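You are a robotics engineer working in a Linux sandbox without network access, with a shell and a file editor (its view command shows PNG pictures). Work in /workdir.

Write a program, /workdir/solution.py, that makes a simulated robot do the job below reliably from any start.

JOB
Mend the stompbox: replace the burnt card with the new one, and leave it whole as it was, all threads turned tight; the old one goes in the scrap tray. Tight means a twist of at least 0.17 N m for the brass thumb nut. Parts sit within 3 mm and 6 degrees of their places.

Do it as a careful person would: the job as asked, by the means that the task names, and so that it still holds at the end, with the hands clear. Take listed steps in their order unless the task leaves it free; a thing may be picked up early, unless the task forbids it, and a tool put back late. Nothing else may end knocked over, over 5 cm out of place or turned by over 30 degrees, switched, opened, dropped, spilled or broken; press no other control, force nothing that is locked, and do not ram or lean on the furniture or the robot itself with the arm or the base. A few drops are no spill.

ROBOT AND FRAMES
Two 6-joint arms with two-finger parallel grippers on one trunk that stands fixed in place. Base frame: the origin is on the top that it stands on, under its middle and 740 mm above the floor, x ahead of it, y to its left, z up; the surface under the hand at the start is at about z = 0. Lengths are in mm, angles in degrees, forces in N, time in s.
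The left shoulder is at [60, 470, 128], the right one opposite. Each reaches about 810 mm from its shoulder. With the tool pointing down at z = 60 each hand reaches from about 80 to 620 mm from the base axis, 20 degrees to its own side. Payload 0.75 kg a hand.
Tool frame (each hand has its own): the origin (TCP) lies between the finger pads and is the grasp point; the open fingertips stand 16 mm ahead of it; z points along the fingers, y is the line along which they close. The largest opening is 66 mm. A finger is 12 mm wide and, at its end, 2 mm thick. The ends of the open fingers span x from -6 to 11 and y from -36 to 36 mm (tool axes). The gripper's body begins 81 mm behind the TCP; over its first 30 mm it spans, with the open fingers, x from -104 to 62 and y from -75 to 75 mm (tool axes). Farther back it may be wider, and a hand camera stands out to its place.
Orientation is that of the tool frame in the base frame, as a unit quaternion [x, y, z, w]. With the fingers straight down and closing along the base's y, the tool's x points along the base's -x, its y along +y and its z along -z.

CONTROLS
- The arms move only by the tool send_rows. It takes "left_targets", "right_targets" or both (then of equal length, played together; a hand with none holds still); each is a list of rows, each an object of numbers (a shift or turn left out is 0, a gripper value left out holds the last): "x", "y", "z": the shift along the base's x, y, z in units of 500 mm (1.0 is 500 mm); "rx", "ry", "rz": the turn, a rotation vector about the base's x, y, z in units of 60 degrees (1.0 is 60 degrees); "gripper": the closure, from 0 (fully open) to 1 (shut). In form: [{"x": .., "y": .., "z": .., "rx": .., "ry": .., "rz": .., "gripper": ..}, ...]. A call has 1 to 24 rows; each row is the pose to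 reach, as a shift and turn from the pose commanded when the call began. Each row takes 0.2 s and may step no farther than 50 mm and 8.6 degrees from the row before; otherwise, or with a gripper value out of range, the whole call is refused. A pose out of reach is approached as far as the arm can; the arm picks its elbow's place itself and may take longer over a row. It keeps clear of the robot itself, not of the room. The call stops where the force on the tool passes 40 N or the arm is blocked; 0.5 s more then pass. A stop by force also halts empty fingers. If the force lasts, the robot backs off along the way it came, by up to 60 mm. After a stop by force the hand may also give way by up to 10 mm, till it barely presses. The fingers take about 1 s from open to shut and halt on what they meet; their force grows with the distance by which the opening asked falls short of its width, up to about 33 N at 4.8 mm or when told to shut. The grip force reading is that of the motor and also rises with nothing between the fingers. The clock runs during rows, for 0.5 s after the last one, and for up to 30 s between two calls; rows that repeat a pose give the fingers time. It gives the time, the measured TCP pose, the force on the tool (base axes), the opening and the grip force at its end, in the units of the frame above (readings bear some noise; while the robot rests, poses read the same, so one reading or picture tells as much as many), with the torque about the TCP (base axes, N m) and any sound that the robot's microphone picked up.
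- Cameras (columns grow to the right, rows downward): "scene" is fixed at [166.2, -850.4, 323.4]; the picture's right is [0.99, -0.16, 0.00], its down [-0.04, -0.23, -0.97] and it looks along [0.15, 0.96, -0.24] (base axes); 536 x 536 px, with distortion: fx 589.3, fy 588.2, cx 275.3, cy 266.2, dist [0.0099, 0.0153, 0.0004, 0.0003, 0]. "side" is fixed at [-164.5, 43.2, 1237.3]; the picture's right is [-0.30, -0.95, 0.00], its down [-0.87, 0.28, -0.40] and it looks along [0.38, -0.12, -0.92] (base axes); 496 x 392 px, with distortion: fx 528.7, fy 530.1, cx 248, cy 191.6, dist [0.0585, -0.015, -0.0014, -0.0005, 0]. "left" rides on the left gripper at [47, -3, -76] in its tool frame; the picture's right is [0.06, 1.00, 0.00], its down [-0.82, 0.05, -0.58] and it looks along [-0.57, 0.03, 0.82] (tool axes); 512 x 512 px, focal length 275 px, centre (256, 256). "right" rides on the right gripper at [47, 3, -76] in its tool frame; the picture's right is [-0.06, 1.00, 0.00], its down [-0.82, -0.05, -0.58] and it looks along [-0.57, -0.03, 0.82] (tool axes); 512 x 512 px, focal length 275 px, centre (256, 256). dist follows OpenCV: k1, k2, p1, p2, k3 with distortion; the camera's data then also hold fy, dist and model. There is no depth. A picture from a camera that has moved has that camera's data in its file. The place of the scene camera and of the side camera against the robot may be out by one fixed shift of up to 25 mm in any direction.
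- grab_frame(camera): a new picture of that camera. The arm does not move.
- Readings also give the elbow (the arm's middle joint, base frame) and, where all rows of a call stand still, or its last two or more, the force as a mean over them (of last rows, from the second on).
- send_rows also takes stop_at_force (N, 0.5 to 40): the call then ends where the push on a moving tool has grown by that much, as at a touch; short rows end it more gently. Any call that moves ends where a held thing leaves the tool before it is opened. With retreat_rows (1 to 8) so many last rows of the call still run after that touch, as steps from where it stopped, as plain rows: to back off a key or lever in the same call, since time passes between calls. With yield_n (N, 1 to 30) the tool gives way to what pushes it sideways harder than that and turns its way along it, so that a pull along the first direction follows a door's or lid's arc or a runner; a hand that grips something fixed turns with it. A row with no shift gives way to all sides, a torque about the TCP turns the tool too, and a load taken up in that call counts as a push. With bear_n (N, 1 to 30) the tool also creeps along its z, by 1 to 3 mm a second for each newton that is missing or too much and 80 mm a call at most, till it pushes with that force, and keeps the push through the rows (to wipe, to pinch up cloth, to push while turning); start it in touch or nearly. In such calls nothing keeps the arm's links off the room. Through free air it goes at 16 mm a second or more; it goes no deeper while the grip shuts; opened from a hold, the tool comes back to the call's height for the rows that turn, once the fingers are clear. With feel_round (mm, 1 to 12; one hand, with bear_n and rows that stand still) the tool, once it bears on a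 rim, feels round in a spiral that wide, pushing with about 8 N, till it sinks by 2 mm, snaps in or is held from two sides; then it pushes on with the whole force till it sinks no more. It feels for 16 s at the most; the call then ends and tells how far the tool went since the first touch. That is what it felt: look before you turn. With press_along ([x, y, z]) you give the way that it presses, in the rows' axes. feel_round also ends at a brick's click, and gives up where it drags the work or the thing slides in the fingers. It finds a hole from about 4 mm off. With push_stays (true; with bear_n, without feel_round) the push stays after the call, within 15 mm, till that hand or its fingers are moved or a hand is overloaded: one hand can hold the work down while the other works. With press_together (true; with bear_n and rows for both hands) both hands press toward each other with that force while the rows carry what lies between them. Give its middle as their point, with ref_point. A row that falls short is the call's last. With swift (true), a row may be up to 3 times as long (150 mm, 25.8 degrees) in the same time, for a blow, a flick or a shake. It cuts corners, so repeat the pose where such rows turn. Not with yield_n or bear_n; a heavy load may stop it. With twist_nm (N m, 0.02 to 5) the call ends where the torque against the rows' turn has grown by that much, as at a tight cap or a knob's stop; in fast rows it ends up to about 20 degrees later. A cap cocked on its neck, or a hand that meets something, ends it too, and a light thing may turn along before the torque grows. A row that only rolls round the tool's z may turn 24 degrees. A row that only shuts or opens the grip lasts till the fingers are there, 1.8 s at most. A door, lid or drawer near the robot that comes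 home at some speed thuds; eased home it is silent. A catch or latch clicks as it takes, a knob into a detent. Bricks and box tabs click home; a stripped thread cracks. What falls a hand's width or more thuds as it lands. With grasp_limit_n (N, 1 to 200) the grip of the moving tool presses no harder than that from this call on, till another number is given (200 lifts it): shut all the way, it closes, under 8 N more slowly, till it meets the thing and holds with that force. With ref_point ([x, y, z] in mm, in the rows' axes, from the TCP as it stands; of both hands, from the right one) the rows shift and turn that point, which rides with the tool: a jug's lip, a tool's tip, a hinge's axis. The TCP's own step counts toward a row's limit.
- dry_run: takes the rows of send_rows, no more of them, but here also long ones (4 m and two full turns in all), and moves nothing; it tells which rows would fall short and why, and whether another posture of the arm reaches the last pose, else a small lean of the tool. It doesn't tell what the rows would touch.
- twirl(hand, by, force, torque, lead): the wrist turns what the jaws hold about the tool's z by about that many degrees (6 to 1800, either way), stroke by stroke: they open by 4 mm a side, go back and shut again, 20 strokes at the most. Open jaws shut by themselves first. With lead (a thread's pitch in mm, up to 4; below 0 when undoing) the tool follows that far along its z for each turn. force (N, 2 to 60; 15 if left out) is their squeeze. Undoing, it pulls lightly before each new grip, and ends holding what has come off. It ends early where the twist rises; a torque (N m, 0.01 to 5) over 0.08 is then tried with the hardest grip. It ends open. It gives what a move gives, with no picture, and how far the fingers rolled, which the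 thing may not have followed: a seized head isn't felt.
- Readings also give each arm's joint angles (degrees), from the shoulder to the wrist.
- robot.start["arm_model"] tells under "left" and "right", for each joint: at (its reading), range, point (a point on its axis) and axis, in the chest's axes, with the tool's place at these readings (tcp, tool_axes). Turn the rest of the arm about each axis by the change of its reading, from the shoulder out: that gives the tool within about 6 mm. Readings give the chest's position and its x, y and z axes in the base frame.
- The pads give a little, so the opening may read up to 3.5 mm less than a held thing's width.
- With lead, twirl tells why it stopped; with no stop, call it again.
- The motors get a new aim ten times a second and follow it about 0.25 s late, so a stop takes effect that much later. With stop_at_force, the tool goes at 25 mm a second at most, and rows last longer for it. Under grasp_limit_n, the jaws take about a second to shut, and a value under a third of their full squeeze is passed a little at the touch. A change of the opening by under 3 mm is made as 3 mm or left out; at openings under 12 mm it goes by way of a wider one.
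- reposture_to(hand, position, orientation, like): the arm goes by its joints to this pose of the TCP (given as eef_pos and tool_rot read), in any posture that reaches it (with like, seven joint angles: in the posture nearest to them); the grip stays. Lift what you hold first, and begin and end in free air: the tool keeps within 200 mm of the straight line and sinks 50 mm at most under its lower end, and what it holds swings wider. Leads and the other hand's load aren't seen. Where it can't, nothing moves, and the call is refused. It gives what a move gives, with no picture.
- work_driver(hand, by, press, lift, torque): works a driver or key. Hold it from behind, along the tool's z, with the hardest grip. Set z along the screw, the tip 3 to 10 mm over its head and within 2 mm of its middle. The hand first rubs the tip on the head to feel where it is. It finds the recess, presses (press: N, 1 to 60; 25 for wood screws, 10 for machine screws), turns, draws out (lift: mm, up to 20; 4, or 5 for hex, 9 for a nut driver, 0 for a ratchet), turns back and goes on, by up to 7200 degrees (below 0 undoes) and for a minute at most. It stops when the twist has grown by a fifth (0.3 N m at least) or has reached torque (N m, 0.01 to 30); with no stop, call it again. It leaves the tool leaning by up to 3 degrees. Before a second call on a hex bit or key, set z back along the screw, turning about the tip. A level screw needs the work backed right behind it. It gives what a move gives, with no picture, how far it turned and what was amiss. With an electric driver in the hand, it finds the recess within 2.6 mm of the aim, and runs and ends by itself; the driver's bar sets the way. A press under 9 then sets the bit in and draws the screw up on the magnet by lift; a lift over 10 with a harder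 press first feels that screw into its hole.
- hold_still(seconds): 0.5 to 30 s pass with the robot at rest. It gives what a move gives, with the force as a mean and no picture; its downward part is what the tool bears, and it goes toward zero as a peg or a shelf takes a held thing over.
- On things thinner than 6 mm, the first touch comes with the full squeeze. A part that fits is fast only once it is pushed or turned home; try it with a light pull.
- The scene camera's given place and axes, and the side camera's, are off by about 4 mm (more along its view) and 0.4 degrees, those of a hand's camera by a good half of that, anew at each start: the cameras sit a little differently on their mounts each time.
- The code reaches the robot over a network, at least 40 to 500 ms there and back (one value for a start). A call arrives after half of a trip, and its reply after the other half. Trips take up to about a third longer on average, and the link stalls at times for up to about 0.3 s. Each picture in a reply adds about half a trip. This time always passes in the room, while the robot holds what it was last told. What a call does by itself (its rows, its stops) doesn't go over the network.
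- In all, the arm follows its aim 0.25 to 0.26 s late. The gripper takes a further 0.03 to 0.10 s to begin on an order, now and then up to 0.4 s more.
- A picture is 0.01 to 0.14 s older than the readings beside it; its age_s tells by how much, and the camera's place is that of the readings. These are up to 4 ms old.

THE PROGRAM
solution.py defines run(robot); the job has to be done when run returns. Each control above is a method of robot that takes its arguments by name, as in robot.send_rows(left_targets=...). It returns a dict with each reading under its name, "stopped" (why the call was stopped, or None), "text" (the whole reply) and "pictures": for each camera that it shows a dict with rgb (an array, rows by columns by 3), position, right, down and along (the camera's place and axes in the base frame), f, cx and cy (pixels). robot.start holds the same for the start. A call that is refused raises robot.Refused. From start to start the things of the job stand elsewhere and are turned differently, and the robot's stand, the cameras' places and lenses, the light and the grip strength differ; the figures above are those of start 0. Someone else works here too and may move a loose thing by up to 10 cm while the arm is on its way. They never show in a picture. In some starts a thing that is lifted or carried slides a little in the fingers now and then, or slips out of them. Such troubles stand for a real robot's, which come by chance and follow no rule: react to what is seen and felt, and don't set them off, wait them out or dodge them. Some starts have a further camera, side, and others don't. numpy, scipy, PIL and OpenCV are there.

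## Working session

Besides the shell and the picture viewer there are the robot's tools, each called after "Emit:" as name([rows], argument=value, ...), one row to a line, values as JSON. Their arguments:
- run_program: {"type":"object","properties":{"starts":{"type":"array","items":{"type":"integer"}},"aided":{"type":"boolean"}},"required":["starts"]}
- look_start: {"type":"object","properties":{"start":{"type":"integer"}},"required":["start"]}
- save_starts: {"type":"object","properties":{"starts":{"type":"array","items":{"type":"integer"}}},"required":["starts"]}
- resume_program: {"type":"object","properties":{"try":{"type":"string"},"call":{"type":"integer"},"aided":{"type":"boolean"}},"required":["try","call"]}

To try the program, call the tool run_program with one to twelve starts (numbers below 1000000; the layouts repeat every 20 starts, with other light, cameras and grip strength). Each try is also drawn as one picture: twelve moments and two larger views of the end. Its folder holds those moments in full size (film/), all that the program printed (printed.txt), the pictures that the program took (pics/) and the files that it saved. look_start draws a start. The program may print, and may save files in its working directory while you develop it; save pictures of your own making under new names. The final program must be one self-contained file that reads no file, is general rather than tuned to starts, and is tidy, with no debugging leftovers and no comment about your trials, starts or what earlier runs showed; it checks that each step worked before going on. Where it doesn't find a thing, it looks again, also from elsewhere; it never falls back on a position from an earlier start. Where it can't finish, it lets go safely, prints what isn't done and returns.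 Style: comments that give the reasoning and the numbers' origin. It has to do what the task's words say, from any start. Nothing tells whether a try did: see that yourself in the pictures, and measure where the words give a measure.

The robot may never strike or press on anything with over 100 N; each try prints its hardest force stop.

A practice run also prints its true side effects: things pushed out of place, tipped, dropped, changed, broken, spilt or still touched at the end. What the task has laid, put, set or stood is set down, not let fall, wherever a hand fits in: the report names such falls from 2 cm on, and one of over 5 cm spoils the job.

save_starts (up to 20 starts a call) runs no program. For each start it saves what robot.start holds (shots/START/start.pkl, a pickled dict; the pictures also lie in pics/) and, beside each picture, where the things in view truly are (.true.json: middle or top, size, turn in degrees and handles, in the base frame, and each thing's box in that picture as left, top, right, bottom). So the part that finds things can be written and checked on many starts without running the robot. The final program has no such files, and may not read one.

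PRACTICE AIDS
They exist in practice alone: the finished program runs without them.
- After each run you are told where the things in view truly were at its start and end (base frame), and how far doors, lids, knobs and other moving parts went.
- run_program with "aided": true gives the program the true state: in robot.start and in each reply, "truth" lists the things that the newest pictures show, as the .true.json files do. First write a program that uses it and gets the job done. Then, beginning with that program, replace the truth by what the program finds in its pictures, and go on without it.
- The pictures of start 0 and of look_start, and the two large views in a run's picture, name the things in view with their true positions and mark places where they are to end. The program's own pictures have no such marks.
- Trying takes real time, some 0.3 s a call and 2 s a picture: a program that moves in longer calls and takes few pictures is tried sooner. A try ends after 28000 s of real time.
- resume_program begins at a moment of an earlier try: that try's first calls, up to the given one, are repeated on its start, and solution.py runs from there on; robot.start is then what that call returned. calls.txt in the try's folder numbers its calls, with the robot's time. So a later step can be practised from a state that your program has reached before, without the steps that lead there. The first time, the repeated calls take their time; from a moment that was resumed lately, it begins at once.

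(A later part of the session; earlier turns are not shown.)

```bash
cd /workdir && cat src/d_hand.py src/c_arm.py
```

```text
# ---------------------------------------------------------------- a hand that sees

class Hand(Arm):
    """An arm with its camera. Poses here are the read ones, righted by the lean that level things show."""

    def __init__(self, robot, side):
        super().__init__(robot, side)
        self.outward = np.sign(self.shoulder[1])
        view = View(robot.start['pictures'][side])
        self.given = self.mount = inv(self.home) @ view.read
        self.mount_worth = 1.0
        self.calibrate(view)
        self.lean, self.view = np.zeros(3), view
        self.part, self.grip, self.grip_width = None, np.eye(4), 0.0

    def calibrate(self, view):
        """Find where the camera truly sits against the fingers, if this picture shows them better than any before.

        The dark openings in the fingers have edges too, so the fit with the plainest step in brightness wins.
        """
        shape, view.front = fingers(self.width), []
        for shift in product((-3, 0, 3), (-3, 0, 3), (-5, 0, 5)):
            start = inv(pose(shift) @ self.given)
            fit = view.fit(shape, start, (3, 3, 3, 0.3, 0.3, 0.3), (10, 6, 4, 2), self.given[:3, 3])
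            if fit.count > 50:
                points, normal, _ = view.outline(shape, fit.T, (), 2)
                at = view.pixels(apply(fit.T, points))[None]
                step = (view.sample(at + 1.5 * normal) - view.sample(at - 1.5 * normal)).mean(axis=2)
                worth = fit.share + np.clip((step - 15) / 40, 0, 1).mean()
                if worth > self.mount_worth:
                    self.mount, self.mount_worth = inv(fit.T), worth
        view.front = [(shape, inv(self.mount))]
        say(self.side, 'mount', self.mount[:3, 3] - self.given[:3, 3], '%.2f' % self.mount_worth)  #D

    def swing(self, T):
        """The turn of the arm's plane; the lean comes from the joints, so it turns with that."""
        out = T[:2, 3] - self.shoulder[:2]
        return pose(yaw=np.degrees(np.arctan2(out[1], out[0])))[:3, :3]

    def tool(self, read=None):
        read = self.read if read is None else read
        return turned(read, self.swing(read) @ self.lean)

    def reading(self, T):
        return turned(T, -self.swing(T) @ self.lean)

    def reachable(self, T, margin=8.0):
        """The pose, tipped outward about the held part (or the TCP) as far as the arm's length and wrist demand."""
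        about, axis = (T @ self.grip)[:3, 3], -self.swing(T)[:, 1]
        for _ in range(80):
            read = self.reading(T)
            if self.spare(read) >= margin and self.solve(read, self.joints)[4] < self.range[4, 1] - 4:
                break
            T = pose(about, turn=0.5 * axis) @ pose(-about) @ T
        return T

    # ------------------------------------------------------------ moving

    def go(self, T, within=None, step=30.0, opening=None):
        """Move there, again if need be till the readings are within so many mm."""
        T = self.reachable(T)
        for attempt in range(4):
            done = self.move(self.reading(T), step, None if attempt else opening, learn=not attempt)
            self.check_grip()
            miss = between(self.tool(), T)
            if not done or within is None or max(norm(miss[:2]), abs(miss[2]) / 2, norm(miss[3:]) / 1.5) < within:
                break
        # Friction leaves the tool up to 7 mm off after one move and 3 mm after several, and more on a stretched arm.
        if not done or -miss[2] > (8 if within is None else 3.5) + self.bend(2.0):
            self.relax()
            raise Setback(f'the {self.side} hand met something on its way')

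    def relax(self):
        self.move(self.read, learn=False)

    def travel(self, T, opening=None, top=64):
        """Go there by way of a height that clears everything; as a rule the nuts, at 64 mm, stand highest."""
        def lifted(T):
            lowest = T[2, 3] - 16 if self.part is None else apply(T @ self.grip, self.part.bounds)[:, 2].min()
            return raised(T, max(0, top + 18 - lowest))

        if between(self.tool(), lifted(self.tool()))[2] > 5:
            self.go(lifted(self.tool()), step=15)
        self.go(lifted(T), opening=opening)
        if between(self.tool(), T)[2] < -8:
            self.go(T, step=20)

    # ------------------------------------------------------------ looking

    def look(self, behind=None):
        """A new picture. A held part is fitted anew, as it may have slid; behind is the thing that it hides."""
        picture = self.robot.grab_frame(camera=self.side)['pictures'][self.side]
        self.view = view = View(picture)
        self.read = view.read @ inv(self.given)
        self.joints = self.solve(self.read, self.joints)
        view.front = [(fingers(self.width), inv(self.mount))]
        keep(self, picture)  #D
        if self.part is not None:
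            others = [] if behind is None else [(behind.shape, self.in_view(behind))]
            # All that shows of a nut is an arc of its top, which doesn't tell how deep it sits.
            T, depth = inv(self.mount) @ self.grip, 1.0 if self.part.period else 0.05
            fit = self.part.fit(view, T, (4, 3, 2), (1.5, 1.5, 1.5 * depth, 2, 2, 2), others)
            if fit.share < 0.75:
                slack = (5, 5, 5 * depth, 6, 10, 6)
                tries = [self.part.fit(view, T @ pose((x, 0, z * depth)), (12, 8, 5, 3, 2), slack, others)
                         for x in (-4, 0, 4) for z in (-4, 0)]
                fit = max([fit, *tries], key=lambda other: other.share + 0.1 * (other is fit))
            drawn(self.part, fit, T, self.mount)  #D
            if fit.share > 0.45:
                self.grip = self.mount @ fit.T
            view.front.append((self.part.shape, inv(self.mount) @ self.grip))
        return view

    def in_view(self, thing):
        return inv(self.tool() @ self.mount) @ thing.pose

    def sight(self, thing, radius=30, view=None):
        """Look for the thing, standing level within radius of where it was, and tell whether it is there."""
        view = view or self.look(thing)
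        fit = thing.find(view, self.in_view(thing), radius)
        T = fit and self.tool() @ self.mount @ fit.T
        if fit is None or norm(righting(T)) > 10 or abs(T[2, 3] - thing.pose[2, 3]) > 25:
            say('  #%d NOT FOUND' % (len(LOG) - 1), thing.name, radius, fit and (T[:3, 3], righting(T)))  #D
            return False
        self.adopt(thing, fit)
        return True

    def track(self, thing):
        """Look at the thing again, trusting the last sighting the more the less the hand has moved since.

        From close by, or past a held part, too few edges show to tell its distance and tilt afresh.
        """
        hand, tool, lean, spread = thing.sighting
        if hand is not self:
            return self.sight(thing)
        self.lean = lean.copy()
        view, way = self.look(thing), between(tool, self.tool())
        drift = np.array([1, 1, 0.3, 0.15, 0.15, 0.4]) * (1 + (norm(way[:3]) + 2 * norm(way[3:])) / 60)
        fit = thing.fit(view, self.in_view(thing), (8, 5, 3, 2), np.hypot(spread, drift))
        if fit.share < 0.45 or fit.count < 30:
            say('  #%d LOST TRACK' % (len(LOG) - 1), thing.name, '%.2f' % fit.share, fit.count); LOG[-1]['fits'].append((thing.name, fit.T, fit.share, getattr(fit, 'dbg', None), None))  #D
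            return self.sight(thing, view=view)
        self.adopt(thing, fit)
        return True

    def adopt(self, thing, fit):
        """Take the fit as the thing's pose. The thing stands level, so any tilt that it shows is the hand's lean."""
        drawn(thing, fit, self.in_view(thing), inv(fit.T), self)  #D
        if thing.period:
            trust = 1 / (1 + np.sum(fit.spread[3:5] ** 2))
            self.lean += trust * self.swing(self.read).T @ righting(self.tool() @ self.mount @ fit.T)
        thing.pose = levelled(self.tool() @ self.mount @ fit.T, thing.pivot)
        thing.sighting = self, self.tool(), self.lean.copy(), fit.spread

    def offset(self, thing, goal):
        """How far the held part (or the tool) is from the goal, a pose in the thing's frame."""
        return between(goal, inv(thing.pose) @ self.tool() @ self.grip)

    def align(self, thing, goal, within):
        """Move and look in turn till the held part (or the tool) is within so many mm of the goal."""
        for _ in range(5):
            self.go(thing.pose @ goal @ inv(self.grip), within=0.7 * within, step=10)
            if not self.track(thing):
                raise Setback(f'the {thing.name} was lost from sight')
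            miss = between(self.tool() @ self.grip, self.reachable(thing.pose @ goal @ inv(self.grip)) @ self.grip)
            say('   align', miss)  #D
            if max(norm(miss[:2]), abs(miss[2]) / 2, norm(miss[3:5]) / 2.5, abs(miss[5]) / 1.5) < within:
                return
        if norm(miss[:2]) > 3 * within:
            raise Setback(f"the hand can't be lined up with the {thing.name}")

    # ------------------------------------------------------------ holding and feeling

    def spans(self, width):
        """Whether the shut fingers are on a thing that wide: the pads give, so the opening reads a little less."""
        return width - 4.5 < self.width < width + 2

    def hold(self, part, width):
        self.set_opening(0)
        say('hold', part.name, self.width)  #D
        if not self.spans(width):
            raise Setback(f"the {part.name} isn't between the fingers")
        self.part, self.grip, self.grip_width = part, inv(self.tool()) @ part.pose, self.width

    def check_grip(self):
        if self.part is not None and self.width < self.grip_width - 5:
            part, part.astray = self.part, True
            self.release(min(self.grip_width + 16, 66))
            raise Setback(f'the {part.name} slipped out of the fingers')

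    def release(self, opening):
        if self.part is not None:
            self.part.pose = self.tool() @ self.grip
        self.part, self.grip = None, np.eye(4)
        self.set_opening(opening)

    def lower(self, depth):
        """Sink by up to depth, and tell whether something was met: then the arm falls behind by what 3 N bend it."""
        goal, behind = self.read.copy(), 1.5 + self.bend(3.0)
        step = np.clip(behind / 2, 1.5, 2.5)
        for _ in range(int(np.ceil((depth + behind) / step))):
            goal = raised(goal, -step)
            done = self.move(goal, learn=False)
            self.check_grip()
            say('   lower', between(goal, self.read)[:3], 'behind %.1f' % behind)  #D
            if not done or self.read[2, 3] - goal[2, 3] > behind:
                return True
        return False

    def seek(self, thing, seat, rim, play):
        """Start the held part in its seat, whose rim is so many mm high. Tells how far it has sunk past the rim.

        The arm is too soft sideways to slide a part about, so it tries one spot after another. The pictures are good
        to 0.8 mm as a rule and 3 mm at worst. Each miss makes the spots within play mm of it unlikely, and the
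        likeliest one left comes next.
        """
        def over(spot, height):
            return thing.pose @ seat @ pose((*spot, height)) @ inv(self.grip)

        # The first touch gives the rim's height as the readings have it. A nut sinks only 4 mm, too little to go by
        # alone, so it is aimed 5 mm off: across the arm's plane, as a push makes the tool creep along that plane.
        aside = thing.pose[:3, :3].T @ self.swing(self.read)[:, 1] * (0 if self.part.period else 5)
        self.go(over(aside[:2], rim + 6), within=1.0, step=8)
        touched = self.lower(rim + 10)
        *off, felt = self.offset(thing, seat)[:3]
        say('   rim felt at %.1f of' % felt, rim, self.offset(thing, seat))  #D
        # A snap says that the part is home, whatever height the pictures gave.
        sunk = felt < rim / 2 if self.part.period else felt < rim - 2 and norm(off) < 3
        if touched and sunk or 'snap' in self.heard:
            return rim - felt
        if not touched or abs(felt - rim) > 6:
            raise Setback(f"the {self.part.name} didn't meet its seat at the height that the pictures gave")
        if not self.part.period:
            # The picture fixed the nut's direction from the camera; the touch fixes how far off it is.
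            ray = apply(self.grip, self.part.high * [0, 0, 1]) - self.mount[:3, 3]
            self.grip, felt = pose(ray / ray[2] * (felt - rim)) @ self.grip, rim

        spots = np.mgrid[-4:4.1:0.2, -4:4.1:0.2]
        chance, drift = (1 + norm(spots, axis=0) ** 2 / 3) ** -2, np.zeros(2)
        for _ in range(36):
            self.go(raised(self.tool(), felt + 2.5 - self.offset(thing, seat)[2]))
            spot = spots.reshape(2, -1)[:, cv2.GaussianBlur(chance, (0, 0), play / 0.2).argmax()]
            self.go(over(spot - drift, felt + 2.5), within=1.0, step=10)
            self.move(self.reading(self.reachable(over(spot - drift, felt - 3 - self.bend(1.5)))), step=2, learn=False)
            self.check_grip()
            at = self.offset(thing, seat)
            say('   peck', spot, at)  #D
            if at[2] < felt - 2.2 or 'snap' in self.heard:
                self.lower(rim + 2)
                return felt - self.offset(thing, seat)[2]
            chance *= 1 - 0.9 * (np.abs(spots - at[:2, None, None]).max(axis=0) < play)
            drift, felt = drift + 0.4 * (at[:2] - spot), max(felt, at[2] - 1.5)
        raise Setback(f"the {self.part.name} won't go into its place")


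# ---------------------------------------------------------------- moving an arm

# How stiff each joint is (N m/rad), from how far it gives under a known push.
STIFFNESS = np.array([43, 265, 227, 10, 117, 10])
# The mm and degrees that a row counts in.
UNITS = dict(x=500, y=500, z=500, rx=60, ry=60, rz=60)


class Arm:
    """One arm, in the poses that its motors read.

    Each joint rests anywhere within a dead band round its command. A move therefore leads each joint by half
    its band and ends with the command in the band's middle, where the joint stops creeping. The middle is
    learnt from where the joints come to rest.
    """

    def __init__(self, robot, side):
        self.robot, self.side = robot, side
        model = robot.start['arm_model'][side]
        self.used = [j for j in range(7) if norm(model['axis'][j]) > 0.5]
        self.axes = np.array([np.array(model['axis'][j]) / norm(model['axis'][j]) for j in self.used])
        self.points = np.array(model['point'])[self.used] + robot.start['chest position']
        self.zero, self.range = np.array(model['at'])[self.used], np.array(model['range'])[self.used]
        self.home, self.heard = self.pose_in(robot.start), ''
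        self.note(robot.start)
        self.sense = np.sign(self.axes[5] @ self.home[:3, 2])
        self.shoulder, self.wrist = self.points[1], apply(inv(self.home), self.points[4])
        self.span = norm(self.points[2] - self.points[1]) + norm(self.points[4] - self.points[2])
        self.learnt, self.doubt = np.zeros(6), np.full(6, 0.15 ** 2)
        self.settle()

    def settle(self):
        """Rows count from the last command, which neither the start nor a stop tells. Set it to stay in place."""
        self.aim = self.forward(self.joints + self.band(self.joints)[0])[0]
        with suppress(self.robot.Refused):
            self.note(self.robot.reposture_to(
                hand=self.side, position=self.aim[:3, 3].tolist(), like=self.reply[self.side + '_joint angles'],
                orientation=Rotation.from_matrix(self.aim[:3, :3]).as_quat().tolist()))
            rep(self, 'settled')  #D

    def pose_in(self, reply):
        turn = Rotation.from_quat(reply[self.side + '_tool_rot']).as_rotvec(degrees=True)
        return pose(reply[self.side + '_eef_pos'], turn=turn)

    def note(self, reply):
        self.reply, self.read, self.width = reply, self.pose_in(reply), reply[self.side + '_grip_width']
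        self.joints = self.solve(self.read, np.array(reply[self.side + '_joint angles'])[self.used])
        self.heard += str(reply.get('heard', ''))

    def forward(self, joints):
        """The tool's pose at these joint angles, and its change for a degree of each joint."""
        T, axes, points = np.eye(4), [], []
        turns = Rotation.from_rotvec(self.axes * (joints - self.zero)[:, None], degrees=True).as_matrix()
        for axis, point, turn in zip(self.axes, self.points, turns):
            axes.append(T[:3, :3] @ axis)
            points.append(apply(T, point))
            link = np.eye(4)
            link[:3, :3], link[:3, 3] = turn, point - turn @ point
            T = T @ link
        T = T @ self.home
        return T, np.c_[np.radians(np.cross(axes, T[:3, 3] - points)), axes].T

    def solve(self, T, joints):
        joints = joints.copy()
        for _ in range(40):
            now, J = self.forward(joints)
            step = np.linalg.solve(J.T @ J + 1e-3 * np.eye(6), J.T @ between(now, T))
            joints += step / max(1, np.abs(step).max() / 15)
            if np.abs(step).max() < 0.003:
                break
        return joints

    def spare(self, T):
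        """How much farther the arm could stretch its wrist at this pose."""
        return self.span - norm(apply(T, self.wrist) - self.shoulder)

    def can(self, T):
        """Whether the arm gets to this pose with room at its stops, and without straightening its wrist."""
        if self.spare(T) < 8:
            return False
        path, (low, high) = self.path(T, 40)[1:], self.range.T
        return path[:, 4].min() > 30 and np.all((low + 5 < path) & (path < high - 5))

    def roll_at(self, T):
        """About where the last joint stands at this pose, with the tool pointing down."""
        def against_arm(T):
            out = T[:2, 3] - self.shoulder[:2]
            return np.degrees(np.arctan2(out[1], out[0]) - np.arctan2(T[1, 1], T[0, 1]))
        return wrap(self.zero[5] + self.sense * (against_arm(T) - against_arm(self.home)))

    def band(self, joints):
        """Middle and half width of each joint's dead band; the shoulder's grow with the lever of the arm's weight."""
        lever = abs(np.degrees(self.forward(joints)[1][2, 1]))
        return (self.learnt + [0, -0.0028 * (lever - 50), -0.5, 0, 0, 0],
                np.array([0.17, 0.0016 * lever, 0.42, 0.13, 0.15, 0.22]))

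    def give(self, joints, force):
        """How far each joint gives under an upward force on the tool."""
        return np.degrees(np.degrees(self.forward(joints)[1][2]) / 1000 * force / STIFFNESS)

    def bend(self, force):
        """How far the tool gives under an upward force: 0.5 mm a newton with the arm bent, 1.7 stretched."""
        return (self.forward(self.joints)[1] @ self.give(self.joints, force))[2]

    def send(self, aims, grips=(), **options):
        """Play these commanded poses, one a row, with openings by row number. Tells whether all of them ran."""
        for first in range(0, len(aims), 24):
            rows = [{axis: float(change / unit) for (axis, unit), change in zip(UNITS.items(), between(self.aim, T))}
                    for T in aims[first:first + 24]]
            for k, opening in dict(grips).items():
                if first <= k < first + 24:
                    rows[k - first]['gripper'] = float(np.clip(1 - opening / 66.0, 0, 1))
            reply = self.robot.send_rows(**{self.side + '_targets': rows}, **options)
            self.note(reply)
            self.aim = aims[first:first + 24][-1]
            if reply['stopped'] or any('out of reach' in key for key in reply):
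                say('SHORT', reply['stopped'], {k: v for k, v in reply.items() if 'reach' in k})  #D
                self.settle()
                return False
        return True

    def spaced(self, aims):
        """These poses, with more between wherever a row would pass the 50 mm or 8.6 degrees allowed."""
        out = [self.aim]
        for T in aims:
            last, change = out[-1], between(out[-1], T)
            count = int(max(norm(change[:3]) / 48, norm(change[3:]) / 8)) + 1
            out += [moved_by(last, change * k / count) for k in range(1, count + 1)]
        return out[1:]

    def path(self, goal, step):
        """Joint angles from here straight to the goal, step mm apart at most; the wrist rolls as its stops allow."""
        start, end = self.joints, self.solve(goal, self.joints)
        roll = np.r_[np.zeros(5), wrap(end[5]) - start[5]]
        change = between(self.read, self.forward(np.r_[end[:5], start[5]])[0])
        count = int(np.ceil(max(norm(change[:3]) / step, (norm(change[3:]) + abs(roll[5])) / 7.0, 1)))
        path = [start]
        for k in range(1, count + 1):
            unrolled = self.solve(moved_by(self.read, change * k / count), np.r_[path[-1][:5], start[5]])
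            path.append(unrolled + roll * k / count)

    def move(self, goal, step=30.0, opening=None, learn=True):
        path = self.path(goal, step)
        lead, aims = np.zeros(6), []
        for before, joints in zip(path, path[1:]):
            middle, half = self.band(joints)
            lead = np.clip(lead + (joints - before) / 0.12, -1, 1)
            aims.append(self.forward(joints + middle + lead * half)[0])
        aims += [aims[-1]] * 2 + [self.forward(joints + middle)[0]]
        done = self.send(self.spaced(aims), {} if opening is None else {0: opening})
        JL.append((ROBOT[0].k - 1, self.side, path[0], joints, self.joints, lead, self.learnt.copy(), half, between(goal, self.read), learn))  #D
        self.doubt += 0.02 ** 2 + (0.002 * norm(joints - path[0])) ** 2
        if done and learn:
            gain = (np.abs(lead) == 1) * self.doubt / (self.doubt + 0.2 ** 2)
            self.learnt += gain * np.clip(joints - self.joints, -0.5, 0.5)
            self.doubt *= 1 - gain
        return done

    def bear(self, goals, force):
        """Go through these poses with the joints wound up for a downward push of so many newtons.

        Just aiming lower would also push sideways, as the joints differ in stiffness.
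        """
        aims, joints = [], self.joints
        for goal in goals:
            joints = self.solve(goal, joints)
            aims.append(self.forward(joints + self.band(joints)[0] - self.give(joints, force))[0])
        change = between(self.aim, aims[0])
        return self.send(self.spaced([moved_by(self.aim, change * k / 3) for k in (1, 2)] + aims + aims[-1:]))

    def set_opening(self, opening):
        self.send([self.aim], {0: opening})

    def roll(self, by, opening=None, **options):
        """Turn about the tool's own axis, 22 degrees a row, after setting the opening."""
        count = int(np.ceil(abs(by) / 22)) or 1
        aims = [self.aim @ pose(yaw=by * k / count) for k in (*range(count + 1), count)]
        return self.send(aims, {} if opening is None else {0: opening}, **options)

    def wind(self, to, opening, height):
        """Open the fingers and roll the last joint to this angle, keeping the tool at that height.

        Rolling shakes the other joints loose, and a stretched arm then sinks by up to 6 mm.
        """
        self.roll(to - self.sense * self.joints[5], opening)
        say('   wind', '%.1f' % (self.read[2, 3] - height))  #D
        if abs(height - self.read[2, 3]) > 1.5:
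            self.send([raised(self.aim, 0.8 * np.clip(height - self.read[2, 3], -2, 8))] * 2)

    def lean_on(self, force):
        """Wind the joints up for so many newtons more of downward push."""
        self.send([self.forward(self.solve(self.aim, self.joints) - self.give(self.joints, force))[0]] * 2)

    def twist(self):
        """The torque with which the wrist turns clockwise, its own friction included."""
        return -np.dot(self.reply[self.side + '_torque'], self.read[:3, 2])
```

```bash
cd /workdir && cat src/b_parts.py src/b_stray.py
```

```text
# ---------------------------------------------------------------- the parts (mm, measured in close pictures)

def fingers(opening):
    """The two fingertips in the tool's frame, and a rough bound on the rest of the fingers."""
    rings = np.array([[[-48, 9, -70], [34, 9, -70], [34, 66, -70], [-48, 66, -70]],
                      [[-15.7, 4.2, -24], [15.8, 4.2, -24], [15.8, 24.1, -24], [-15.7, 24.1, -24]],
                      [[-0.7, 0, 16], [9.1, 0, 16], [9.1, 2.2, 16], [-0.7, 2.2, 16]]]) + [0, opening / 2, 0]
    shape = []
    for side in (-1, 1):
        root, middle, tip = (rings * [1, side, 1])[:, ::side]
        shape += [Solid(root, middle, 'unknown'), Solid(middle, tip, 'black')]
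    return shape


# The box's frame lies on the table under its middle, with x along it and y from the footswitch to the cover.
BODY = [block(0, -30.07, 149.8, 65.6, 12, 24.4, 'orange'), block(0, -30.07, 149.8, 65.6, 24.4, 27.4, 'orange', bevel=3),
        block(0, 0, 150, 126, 5, 9, 'plate', 0), block(0, 2.8, 150, 0.4, 9, 20, 'unknown'),
        drum(0, -39, 8, 5, 27, 42, 'unknown')]
SOCKET = []
for sign in (-1, 1):
    BODY += [drum(47.05 * sign, -30.05, 9, 8.4, 27.4, 40, 'black'), drum(56 * sign, 33, 3.3, 3.3, 9, 57, 'unknown'),
             block(47.05 * sign, -26.05, 1.5, 7.3, 40, 40.05, 'white', 2)]
    SOCKET += [block(0, 33 + 7.1 * sign, 57, 2.7, 14.8, 16, 'cream', 2),
               block(27.1 * sign, 33, 2.7, 11.5, 14.8, 16, 'cream', 2)]
# The gap between body and cover is too dark to show an edge.
GAP = [block(0, 5, 150, 8, 9, 11.5, 'unknown')]

# Each loose part's frame lies under its middle, with the axes that it has on the box.
COVER = [block(0, 0, 150, 51.8, 1, 37.8, 'orange')] + [drum(x, 0, 4.2, 4.2, 37.8, 38, 'unknown') for x in (-56, 56)]
COVER += [block(x, 0, 2.4, 33.8, 37.8, 38, 'black', 2) for x in range(-24, 25, 8)]
# The nut's knurled side mirrors what it stands on, so it shows against the bench but not against the cover.
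NUT = [drum(0, 0, 12.5, 12.5, 4.2, 14.2, 'tarnish', 3), drum(0, 0, 12.5, 12.1, 14.2, 16.5, 'brass')]
NUT_TOP = [drum(0, 0, 12.1, 12.1, 16.4, 16.5, 'brass'), drum(0, 0, 12.5, 12.5, 4.2, 15, 'unknown')]
NUT_FACE = NUT_TOP + [drum(0, 0, 3, 3, 16.5, 16.6, 'bore')]
NUT_WHOLE = [drum(0, 0, 8.4, 8.4, 0, 5, 'brass'), drum(0, 0, 12.4, 12.4, 5, 16.5, 'brass'),
             drum(0, 0, 3, 3, -0.1, 16.6, 'bore')]
STUD = [drum(0, 0, 3, 3, 0, 9.2, 'plate'), drum(0, 0, 3, 2.2, 9.2, 10, 'plate'), drum(0, 0, 5, 5, 0, 0.2, 'unknown')]
BOTH_CARDS = [block(0, 2.1, 21.7, 17.7, 9.7, 25.2, 'unknown'), block(0, 0, 50.3, 10.3, 0, 8.1, 'black', 2)]
BOTH_CARDS += [drum(-28.1, y, 3.4, 3.4, 9.7, 16.5, 'blue', 3) for y in (-1.9, 10.2)]
NEW_CARD = BOTH_CARDS + [block(0, 0, 70, 36, 8.1, 9.7, 'green'), block(0, -15.7, 66.4, 3.5, 9.7, 9.75, 'white', 3),
                         block(0, 2.1, 21.7, 17.7, 25.2, 25.3, 'pale', 2),
                         block(0, 2.1, 9.1, 17.9, 25.3, 25.5, 'yellow', 3),
                         drum(28.1, 9.2, 3.5, 3.5, 9.7, 16.1, 'orange', 3)]
BURNT_CARD = BOTH_CARDS + [block(0, 0, 70, 36, 8.1, 9.7, 'burnt'), block(0, -15.7, 66.4, 3.5, 9.7, 9.75, 'singed', 2)]
BOARD = [block(0, -12, 129.8, 119.8, -9.7, -0.7, 'wood')]
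TRAY = [block(0, y, 140, 6, 0, 25, 'unknown') for y in (-52, 52)] + [block(0, 0, 140, 110, 0, 4, 'table')]
TRAY += [block(x, 0, 6, 110, 0, 25, 'unknown') for x in (-67, 67)]

# A card is taken by its transformer, or by its connector if it lies upside down. The first grip is the usual one.
CARD_GRIPS = [((0, 2.1, 20), (0, 1, 0), 17.7), ((0, 2.1, 20), (1, 0, 0), 21.7), ((0, 0, -2.5), (1, 0, 0), 50.3)]
COVER_GRIPS = [((x, 0, 29), (0, 1, 0), 52) for x in (0, -25, 25, -55, 55)]
COVER_GRIPS += [((0, y, 19.4), (0, 0, 1), 37) for y in (-18, 18)]
NUT_GRIPS = [((0, 0, z), (np.cos(a), np.sin(a), 0), 25) for z in (11.5, 7.5) for a in np.radians(range(0, 180, 10))]

SEAT = pose((0, 33, 9))
NUT_SEATS = [pose((x, 33, 47)) for x in (-56, 56)]


class Thing:
    """A part, and its pose as a hand last saw it.

    period is the turn after which it looks the same (0 if round), least the share of its outline that has to be found.
    A loose part also has its whole shape, and its grips: each a point, the axis to close along, and the width.
    """

    def __init__(self, name, shape, colours, period=360, least=0.62, whole=None, grips=()):
        self.name, self.colours, self.period, self.least = name, colours, period, least
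        self.whole, self.grips = whole or shape, grips
        self.pose, self.sighting, self.astray = None, None, False
        self.reshape(shape)

    def reshape(self, shape):
        self.shape = shape
        self.spots = {name: spots for name, spots in swatches(shape, self.colours).items() if len(spots)}
        corners = np.vstack([solid.starts for solid in shape])
        self.low, self.high = corners.min(axis=0), corners.max(axis=0)
        self.middle = (self.low + self.high) / 2
        self.pivot = np.r_[self.middle[:2], 0.3 * self.low[2] + 0.7 * self.high[2]]
        self.size = norm((self.high - self.low)[:2]) / 2
        self.bounds = self.low + np.mgrid[0:1:7j, 0:1:3j, 0:2].reshape(3, -1).T * (self.high - self.low)

    def gaps(self, points):
        """How far these points lie outside the part's footprint."""
        local = apply(inv(self.pose), points)[..., :2]
        beyond = np.maximum(self.low[:2] - local, local - self.high[:2])
        return np.where(beyond.max(axis=-1) > 0, norm(np.maximum(beyond, 0), axis=-1), beyond.max(axis=-1))

    def fit(self, view, T, reaches, slack=(8, 8, 8, 4, 4, 6), others=()):
        # A round top says little about its tilt and nothing about its turn.
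        slack = slack if self.period else (*slack[:3], 0.7, 0.7, 0.01)
        return view.fit(self.shape, T, slack, reaches, self.pivot, others)

    def believes(self, fit):
        return fit.share >= self.least and fit.count >= 35 and fit.spread[:2].max() < 1.5

    def find(self, view, T, radius):
        """The fit of the part within radius of T, or None. The nearest and cheapest guesses come first."""
        step = max(1.5, self.size / 30)

        def refined(T):
            return [self.fit(view, near, (12, 8, 5, 3, 2))
                    for _, near in view.search(self.spots, T, 8 * step, 12 * bool(self.period), step)[:1]]

        fits = [self.fit(view, T, (6, 4, 2))]
        if fits[0].share < 0.85 or not self.believes(fits[0]):
            fits += refined(T)
        if not any(map(self.believes, fits)):
            # Colours mislead where the picture cuts the part off, so the edges alone get a wider try too.
            fits.append(self.fit(view, T, (20, 12, 8, 5, 3, 2)))
            wide = self.period / 2 if radius > 50 else 15 * bool(self.period)
            for _, place in view.search(self.spots, T, radius, wide, max(4.0, 3 * step)):
                fits += [fit for yaw in range(0, self.period or 1, 90) for fit in refined(place @ pose(yaw=yaw))]
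        return max(filter(self.believes, fits), key=lambda fit: fit.share * fit.count, default=None)

    def sharpen(self, views, starts, others):
        """The pose whose edges fit best in any of the pictures, from any of these starts, or None if none fits."""
        most, T = 0, None
        for view, start in product(views, starts):
            fit = self.fit(view, inv(view.pose) @ start, (10, 7, 5, 3, 2), (6, 6, 6, 12, 12, 8), view.scene(others))
            # Most parts land upright, so that counts for a little more.
            worth = fit.share ** 2 * fit.count * (1 + 0.1 * (view.pose @ fit.T)[2, 2])
            if fit.share > 0.7 and fit.count > 60 and worth > most:
                most, T = worth, view.pose @ fit.T
                self.dbg = fit.share, fit.count  #D
        return T

    def rolled(self, T, roll):
        return T @ pose(self.middle, turn=(roll, 0, 0)) @ pose(-self.middle)

    def resolve(self, views, T, others):
        """Make a pose exact that was found by colours alone; these often mistake one face for another.

        A straight fall and other upright poses are tried as well. A card leans by up to 32 degrees on its connector.
        """
        level = pose(apply(T, self.middle) - self.middle)
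        starts = [self.rolled(T, roll) for roll in (0, -12, 12, 90, 180, 270)]
        starts += [raised(levelled(self.pose), -fall) for fall in (10, 25, 40, 55)]
        for view in views:
            for _, near in view.search(self.spots, inv(view.pose) @ level, 40, 90, 3)[:1]:
                starts += [self.rolled(view.pose @ near @ pose(yaw=yaw), roll)
                           for yaw in range(0, self.period, 180) for roll in (0, -25, 25)]
        return self.sharpen(views, starts, others)


class Nut(Thing):
    """A thumb nut. It is loose while it is known to be off its thread."""

    loose = False

    def overturned(self, view, T):
        """Upside down, a nut has the same outline, but its hub draws a ring on the top, which is otherwise plain.

        Along a radius the log brightness then kinks by about 0.3, against 0.02. A shadow's edge does that too,
        but in only a few of the twelve sectors.
        """
        radius, angle = np.meshgrid(np.arange(5.5, 10.1, 0.5), np.radians(range(0, 360, 5)))
        top = np.dstack([radius * np.cos(angle), radius * np.sin(angle), np.full_like(radius, 16.5)])
        light = np.log(view.sample(view.pixels(apply(T, top))).mean(axis=2) + 12).reshape(12, 6, -1).mean(axis=1)
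        kinks = np.abs(light[:, 4:] - 2 * light[:, 2:-2] + light[:, :-4]).max(axis=1)
        return np.percentile(kinks, 65) > 0.11

    def find(self, view, T, radius):
        fit = super().find(view, T, radius)
        return None if fit is None or self.overturned(view, fit.T) else fit

    def sharpen(self, views, starts, others):
        """From close by, the whole nut's outline also tells its distance. Its turn stays as it is."""
        most, T, middle = 0, None, np.array([0, 0, 8.25])
        for view, start, farther in product(views, starts, (-8, 0, 8)):
            seen = inv(view.pose) @ start
            seen = pose(farther * apply(seen, middle) / norm(apply(seen, middle))) @ seen
            fit = view.fit(NUT_WHOLE, seen, (8, 8, 8, 8, 8, 0.01), (6, 4, 3, 2), middle, view.scene(others))
            # A right fit finds 0.6 to 1 of the outline, a wrong one up to 0.5.
            if fit.share > 0.56 and fit.share * fit.count > max(most, 20):
                most, T = fit.share * fit.count, pose(apply(view.pose @ fit.T, middle) - apply(start, middle)) @ start
                self.dbg = fit.share, fit.count  #D
        return T

    def resolve(self, views, T, others):
        """If its top and its hole fit as level circles, the nut stands one way up or the other; else None."""
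        rim, below, shares, overturned = pose(apply(T, (0, 0, 10.3))), pose((0, 0, -10.3)), [], []
        for view in views:
            level = inv(view.pose) @ rim @ below
            fits = [view.fit(NUT_FACE, start, (8, 8, 8, 0.7, 0.7, 0.01), (8, 5, 3, 2), self.pivot, view.scene(others))
                    for _, start in [(0, level), *view.search(self.spots, level, 12, 0, 1.5)[:1]]]
            fit = max(fits, key=lambda fit: fit.share * fit.count)
            shares.append(fit.share)
            overturned.append(self.overturned(view, fit.T))
        self.dbg = shares, overturned  #D
        # A level nut gets 0.6 to 1, a leaning one up to 0.45.
        return rim @ pose(turn=(180 * (np.mean(overturned) > 0.5), 0, 0)) @ below if np.median(shares) > 0.55 else None


class Vented(Thing):
    """The cover, or the box with it. The vents are 8 mm apart, and a fit can lock on to them one out."""

    def fit(self, view, T, reaches, slack=(8, 8, 8, 4, 4, 6), others=()):
        fit = super().fit(view, T, reaches, slack, others)
        if 0.4 < fit.share < 0.9:
            shifted = [view.fit(self.shape, fit.T @ pose((x, 0, 0)), slack, (5, 3, 2), self.pivot, others)
                       for x in (-8, 8)]
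            fit = max([fit, *shifted], key=lambda other: other.share + 0.05 * (other is fit))
        return fit

    def resolve(self, views, T, others):
        """The cover has the same outline either way up, and from afar its vents are too fine to give edges.

        They still make a wave in the log brightness, 0.09 to 0.2 high; any other face gives 0.03 at most.
        """
        def stripes(T):
            x, y = np.mgrid[-28:28:0.5, -10:11:5]
            top, total = np.dstack([x, y, np.full_like(x, 38)]), 0
            for view in views:
                seen = inv(view.pose) @ T
                light = np.log(view.sample(view.pixels(apply(seen, top))).mean(axis=2) + 12)
                # A picture counts by how far its camera is above the top's plane.
                total += max(inv(seen)[2, 3] - 38, 0) * (abs(np.mean(light * np.exp(2j * np.pi * x / 8))) - 0.05)
            return total

        T = super().resolve(views, T, others)
        return T if T is None else max(T, self.rolled(T, 180), key=stripes)


class Tray(Thing):
    """Its shiny walls have no steady colour, so it is known by four straight, sharp edges.

    A wide search also asks for a plain grey floor between them.
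    """

    def find(self, view, T, radius):
        reach = 2 * (radius // 2) + 90
        y, x = np.mgrid[-reach:reach + 1:2, -reach:reach + 1:2]
        at = view.pixels(apply(T, np.dstack([x, y, np.full_like(x, 25)]))).astype(np.float32)
        # A plan of the rim's plane, at 2 mm a pixel.
        logs, free = (cv2.remap(np.float32(image), at, None, cv2.INTER_LINEAR) for image in (view.logs, view.clear()))
        free = cv2.erode(np.float32(free > 0.9), np.ones((7, 7)))
        vivid = cv2.dilate(np.float32(norm((logs - PALETTE[0])[..., :2], axis=2) > 0.25), np.ones((3, 3)))
        slope = np.dstack([cv2.Sobel(logs[..., 2], -1, *order) for order in ((1, 0), (0, 1))]) / 0.15
        busy = np.maximum(vivid, np.clip(norm(slope, axis=2) - 0.5, 0, 1))

        def mean(image, turn, xs, ys, least):
            kernel = np.zeros((91, 91), np.float32)
            kernel[tuple(np.rint(45 + np.array(list(product(xs, ys))) @ turn.T / 2).astype(int).T[::-1])] = 1
            total, seen = (cv2.filter2D(np.float32(part), -1, kernel / kernel.sum()) for part in (image * free, free))
            return total / np.maximum(seen, least)

        scores, yaws = [], range(-88, 92, 4) if radius > 50 else range(-16, 17, 4)
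        for yaw in yaws:
            turn = pose(yaw=yaw)[:2, :2]
            steep = np.abs(slope @ turn)
            square = np.clip(steep - 2 * steep[..., ::-1] - 0.5, 0, 1)
            edges = cv2.dilate(square, np.ones((3, 3))) * (1 - vivid[..., None])
            scores.append((mean(edges[..., 0], turn, (-69, 69), range(-45, 46), 0.7)
                           + mean(edges[..., 1], turn, range(-60, 61), (-54, 54), 0.7)) / 2
                          - mean(busy, turn, range(-44, 45, 2), range(-30, 31, 2), 0.3) * (radius > 50))
        scores = np.array(scores) * (np.hypot(x, y) <= radius)
        k, row, column = np.unravel_index(scores.argmax(), scores.shape)
        say('tray score %.2f' % scores.max())  #D
        # The tray scores 0.7 to 1, the leaflet's panels and the box's plate up to 0.5.
        return Fit(T @ pose((x[row, column], y[row, column], 0), yaws[k])) if scores.max() > 0.6 else None


# ---------------------------------------------------------------- finding a part that has fallen

def hand_points(opening):
    """Points along the fingers' edges and on the gripper's body, in the tool's frame."""
    edges = [np.linspace(solid.low, solid.high, 12).reshape(-1, 3) for solid in fingers(opening)]
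    return np.vstack(edges + [np.mgrid[-104:62:7j, -75:75:6j, -111:-81:2j].reshape(3, -1).T])


class Relief:
    """The heights of the bench and of what is on it, 3 mm apart; each thing counts as margin mm wider than it is."""

    def __init__(self, things, floor, back, margin):
        self.things, self.floor, self.back = things, floor, back
        x, y = np.mgrid[-60:660:3, -540:540:3]
        spots = np.c_[x.ravel(), y.ravel(), np.full(x.size, 200.0)]
        depth = np.full(len(spots), 200.0 - floor)
        for thing in things:
            down = np.tile(-thing.pose[2, :3], (len(spots), 1))
            cast(thing.shape, apply(inv(thing.pose), spots), down, depth, np.zeros(len(spots), int))
        width = 2 * (margin // 3) + 1
        disc = cv2.getStructuringElement(cv2.MORPH_ELLIPSE, (width, width))
        self.heights = cv2.dilate(200 - depth.reshape(x.shape), disc)

    def clearance(self, points):
        """How far the lowest of each set of points is above it."""
        cells = np.clip(np.rint((points[..., :2] + (60, 540)) / 3), 0, np.array(self.heights.shape) - 1).astype(int)
        return (points[..., 2] - self.heights[cells[..., 0], cells[..., 1]]).min(axis=-1)

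    def headroom(self, points):
        """The clearance, also from the leaflet, which may rise at 54 degrees behind x = back."""
        return np.minimum(self.clearance(points), (points[..., 2] - 1.37 * (points[..., 0] - self.back)).min(axis=-1))

    def room(self, points):
        """The headroom, or the distance from the trunk if that is less; the robot keeps 75 mm from its axis."""
        return np.minimum(self.headroom(points), norm(points[..., :2], axis=-1).min(axis=-1) - 75)


class Stray:
    """What a part looks like from all sides: 150 spots and their colours for each of 300 directions."""

    def __init__(self, shape):
        self.rng, self.shape = np.random.default_rng(0), shape
        z, spiral = np.linspace(-1, 1, 300), np.radians(137.5) * np.arange(300)
        self.directions = np.c_[np.sqrt(1 - z * z) * np.cos(spiral), np.sqrt(1 - z * z) * np.sin(spiral), z]
        corners = np.vstack([solid.starts for solid in shape])
        self.middle = (corners.min(axis=0) + corners.max(axis=0)) / 2
        self.size = norm(corners - self.middle, axis=1).max()
        spots, colours, areas = [], [], []
        # This sequence fills a square evenly, however early it is cut off.
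        square = (np.arange(3000)[:, None] * [0.7548777, 0.5698403] % 1 * 2 - 1) * self.size
        for direction in self.directions:
            eyes = self.middle + 200 * direction + square @ np.linalg.svd(direction[None])[2][1:]
            depth, colour = np.full(len(eyes), 1e6), np.zeros(len(eyes), int)
            cast(shape, eyes, np.tile(-direction, (len(eyes), 1)), depth, colour)
            hits = np.resize(np.flatnonzero(depth < 1e6), 150)
            spots.append(eyes[hits] - depth[hits, None] * direction - self.middle)
            colours.append(colour[hits])
            areas.append(np.mean(depth < 1e6))
        self.spots, self.colours, self.areas = np.array(spots, np.float32), np.array(colours), np.array(areas)
        self.hull = corners[np.argmax(corners @ self.directions[::5].T, axis=0)] - self.middle

    def votes(self, view, relief):
        """For each colour and pixel, how much better it explains the pixel than the known things; and their depth."""
        x, y = np.meshgrid(np.arange(4, view.size[0], 8), np.arange(4, view.size[1], 8))
        depth, expected = view.cast(np.c_[x.ravel(), y.ravel()], view.scene(relief.things))
        depth, expected = depth.reshape(x.shape), expected.reshape(x.shape)
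        # A greyish patch with no sharp edge within 12 px is bare table, however deep the shadow on it.
        sharp = norm(np.gradient(view.logs[..., 2]), axis=0) > 0.02
        greyish = norm((view.logs - PALETTE[0])[..., :2], axis=2) < 0.25
        known = np.maximum(greyish * (1 - cv2.dilate(np.float32(sharp), np.ones((25, 25)))), 0.45)
        for colour in set(expected.ravel()) - {0, UNKNOWN}:
            near = cv2.resize(cv2.dilate(np.float32(expected == colour), np.ones((5, 5))), tuple(map(int, view.size)))
            known = np.maximum(known, near * view.likeness(NAMES[colour]))
        votes, free = np.zeros((len(NAMES), *known.shape), np.float32), view.clear()
        for colour in set(self.colours.ravel()) - {UNKNOWN}:
            votes[colour] = (view.likeness(NAMES[colour]) - known) * free
        return votes, depth

    def climb(self, views, relief, turns, middle, near, free):
        """Let the best of these poses climb to where the part best explains the pictures; free ones also turn and rise.

        Gives the best pose and the mean vote for it (0.55 at most). The cameras' places disagree by a few mm,
        so the part's middle may differ a little from picture to picture. Votes against count little at first,
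        or poses that are out of sight would beat those that are nearly right.
        """
        evidence = [self.votes(view, relief) for view in views]

        def judge(strict):
            R, mean = turns.as_matrix().astype(np.float32).transpose(0, 2, 1), middles.mean(axis=0)
            # Most parts land upright, and few on their ends. The readings' heights are good to 10 mm.
            doubt = 0.01 * (1 - R[:, 2, 2]) + 0.2 * np.maximum(np.abs(R[:, 0, 2]) - 0.6, 0)
            doubt += 0.005 * np.maximum(np.abs(relief.clearance(self.hull @ R + mean[:, None])) - 10, 0)
            # The leaflet's drawings look like the parts themselves.
            doubt += 0.05 * np.maximum(mean[:, 0] - relief.back - 15, 0) + 0.001 * np.var(middles, axis=0).sum(axis=1)
            # Parts fall 35 mm at most, and seldom bounce farther than 40.
            doubt += 0.0015 * np.maximum(norm((mean - near)[:, :2], axis=1) - 40, 0)
            worth, means = 0, []
            for view, (votes, depth), at in zip(views, evidence, middles):
                k = np.argmax(np.einsum('nij,nj->ni', R, view.pose[:3, 3] - at) @ self.directions.T, axis=1)
                seen = self.spots[k] @ (R @ np.float32(view.pose[:3, :3]))
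                seen += np.float32(apply(inv(view.pose), at))[:, None]
                x, y = np.moveaxis(np.clip(np.rint(view.pixels(seen)), 0, view.size - 1).astype(int), -1, 0)
                vote = votes[self.colours[k], y, x] * (depth[y // 8, x // 8] > seen[..., 2] - 15)
                vote = np.maximum(vote, strict * vote)
                means.append(vote.mean(axis=1))
                # Each spot counts by the pixels that it covers.
                cover = self.areas[k, None] / np.maximum(np.sum(seen ** 2, axis=2), 1e4)
                worth += np.sum(cover * (vote - doubt[:, None]), axis=1)
            return worth, np.median(means, axis=0)

        middles, best = np.array([middle] * len(views)), np.arange(len(middle))
        worth, vote = judge(0.1)
        for kept, step, strict in np.geomspace((300, 5, 0.1), (12, 0.25, 10), 30):
            best = np.repeat(best[np.argsort(-worth[best])[:int(kept)]], 24)
            size = 2 + len(views), len(best)
            change = self.rng.normal(0, step, (*size, 3)) * (self.rng.random((*size, 1)) < 0.35)
            change[:, ::24] = 0
            turns = Rotation.from_rotvec(1.5 * free * change[0] / self.size) * turns[best]
            middles = middles[:, best] + (change[1] + 0.7 * change[2:]) * (1, 1, free)
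            worth, vote = judge(min(strict, 1))
            # Each pose leaves only its best variant, so that unlike poses stay in the race.
            best = worth.reshape(-1, 24).argmax(axis=1) + np.arange(0, len(worth), 24)
        k = worth.argmax()
        self.dbg = middles[:, k] - middles[:, k].mean(axis=0)  #D
        return pose(middles[:, k].mean(axis=0), turn=turns[k].as_rotvec(degrees=True)) @ pose(-self.middle), vote[k]

    def locate(self, views, relief, near, radius, count=40000):
        """Climb from random poses that rest on the relief within radius of near."""
        tilts = self.rng.normal(0, 1, (count, 3)) * [1, 1, 0] * self.rng.choice([0.05, 0.3, 2.0], (count, 1))
        yaws = self.rng.uniform(-np.pi, np.pi, (count, 1)) * [0, 0, 1]
        turns = Rotation.from_rotvec(tilts) * Rotation.from_rotvec(yaws)
        middle = near + self.rng.uniform(-radius, radius, (count, 3))
        middle[:, 2] -= relief.clearance(self.hull @ turns.as_matrix().transpose(0, 2, 1) + middle[:, None])
        return self.climb(views, relief, turns, middle, near, free=True)

    def follow(self, view, relief, T):
        """Shift a known pose to suit a new picture. Its colours say little about distance and turn, so these stay."""
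        middle, eye = apply(T, self.middle), view.pose[:3, 3]
        starts = middle + self.rng.normal(0, (4, 4, 0), (30, 3))
        T, vote = self.climb([view], relief, Rotation.from_matrix([T[:3, :3]] * 30), starts, middle, free=False)
        ray = apply(T, self.middle) - eye
        return pose(ray * (norm(middle - eye) / norm(ray) - 1)) @ T, vote
```

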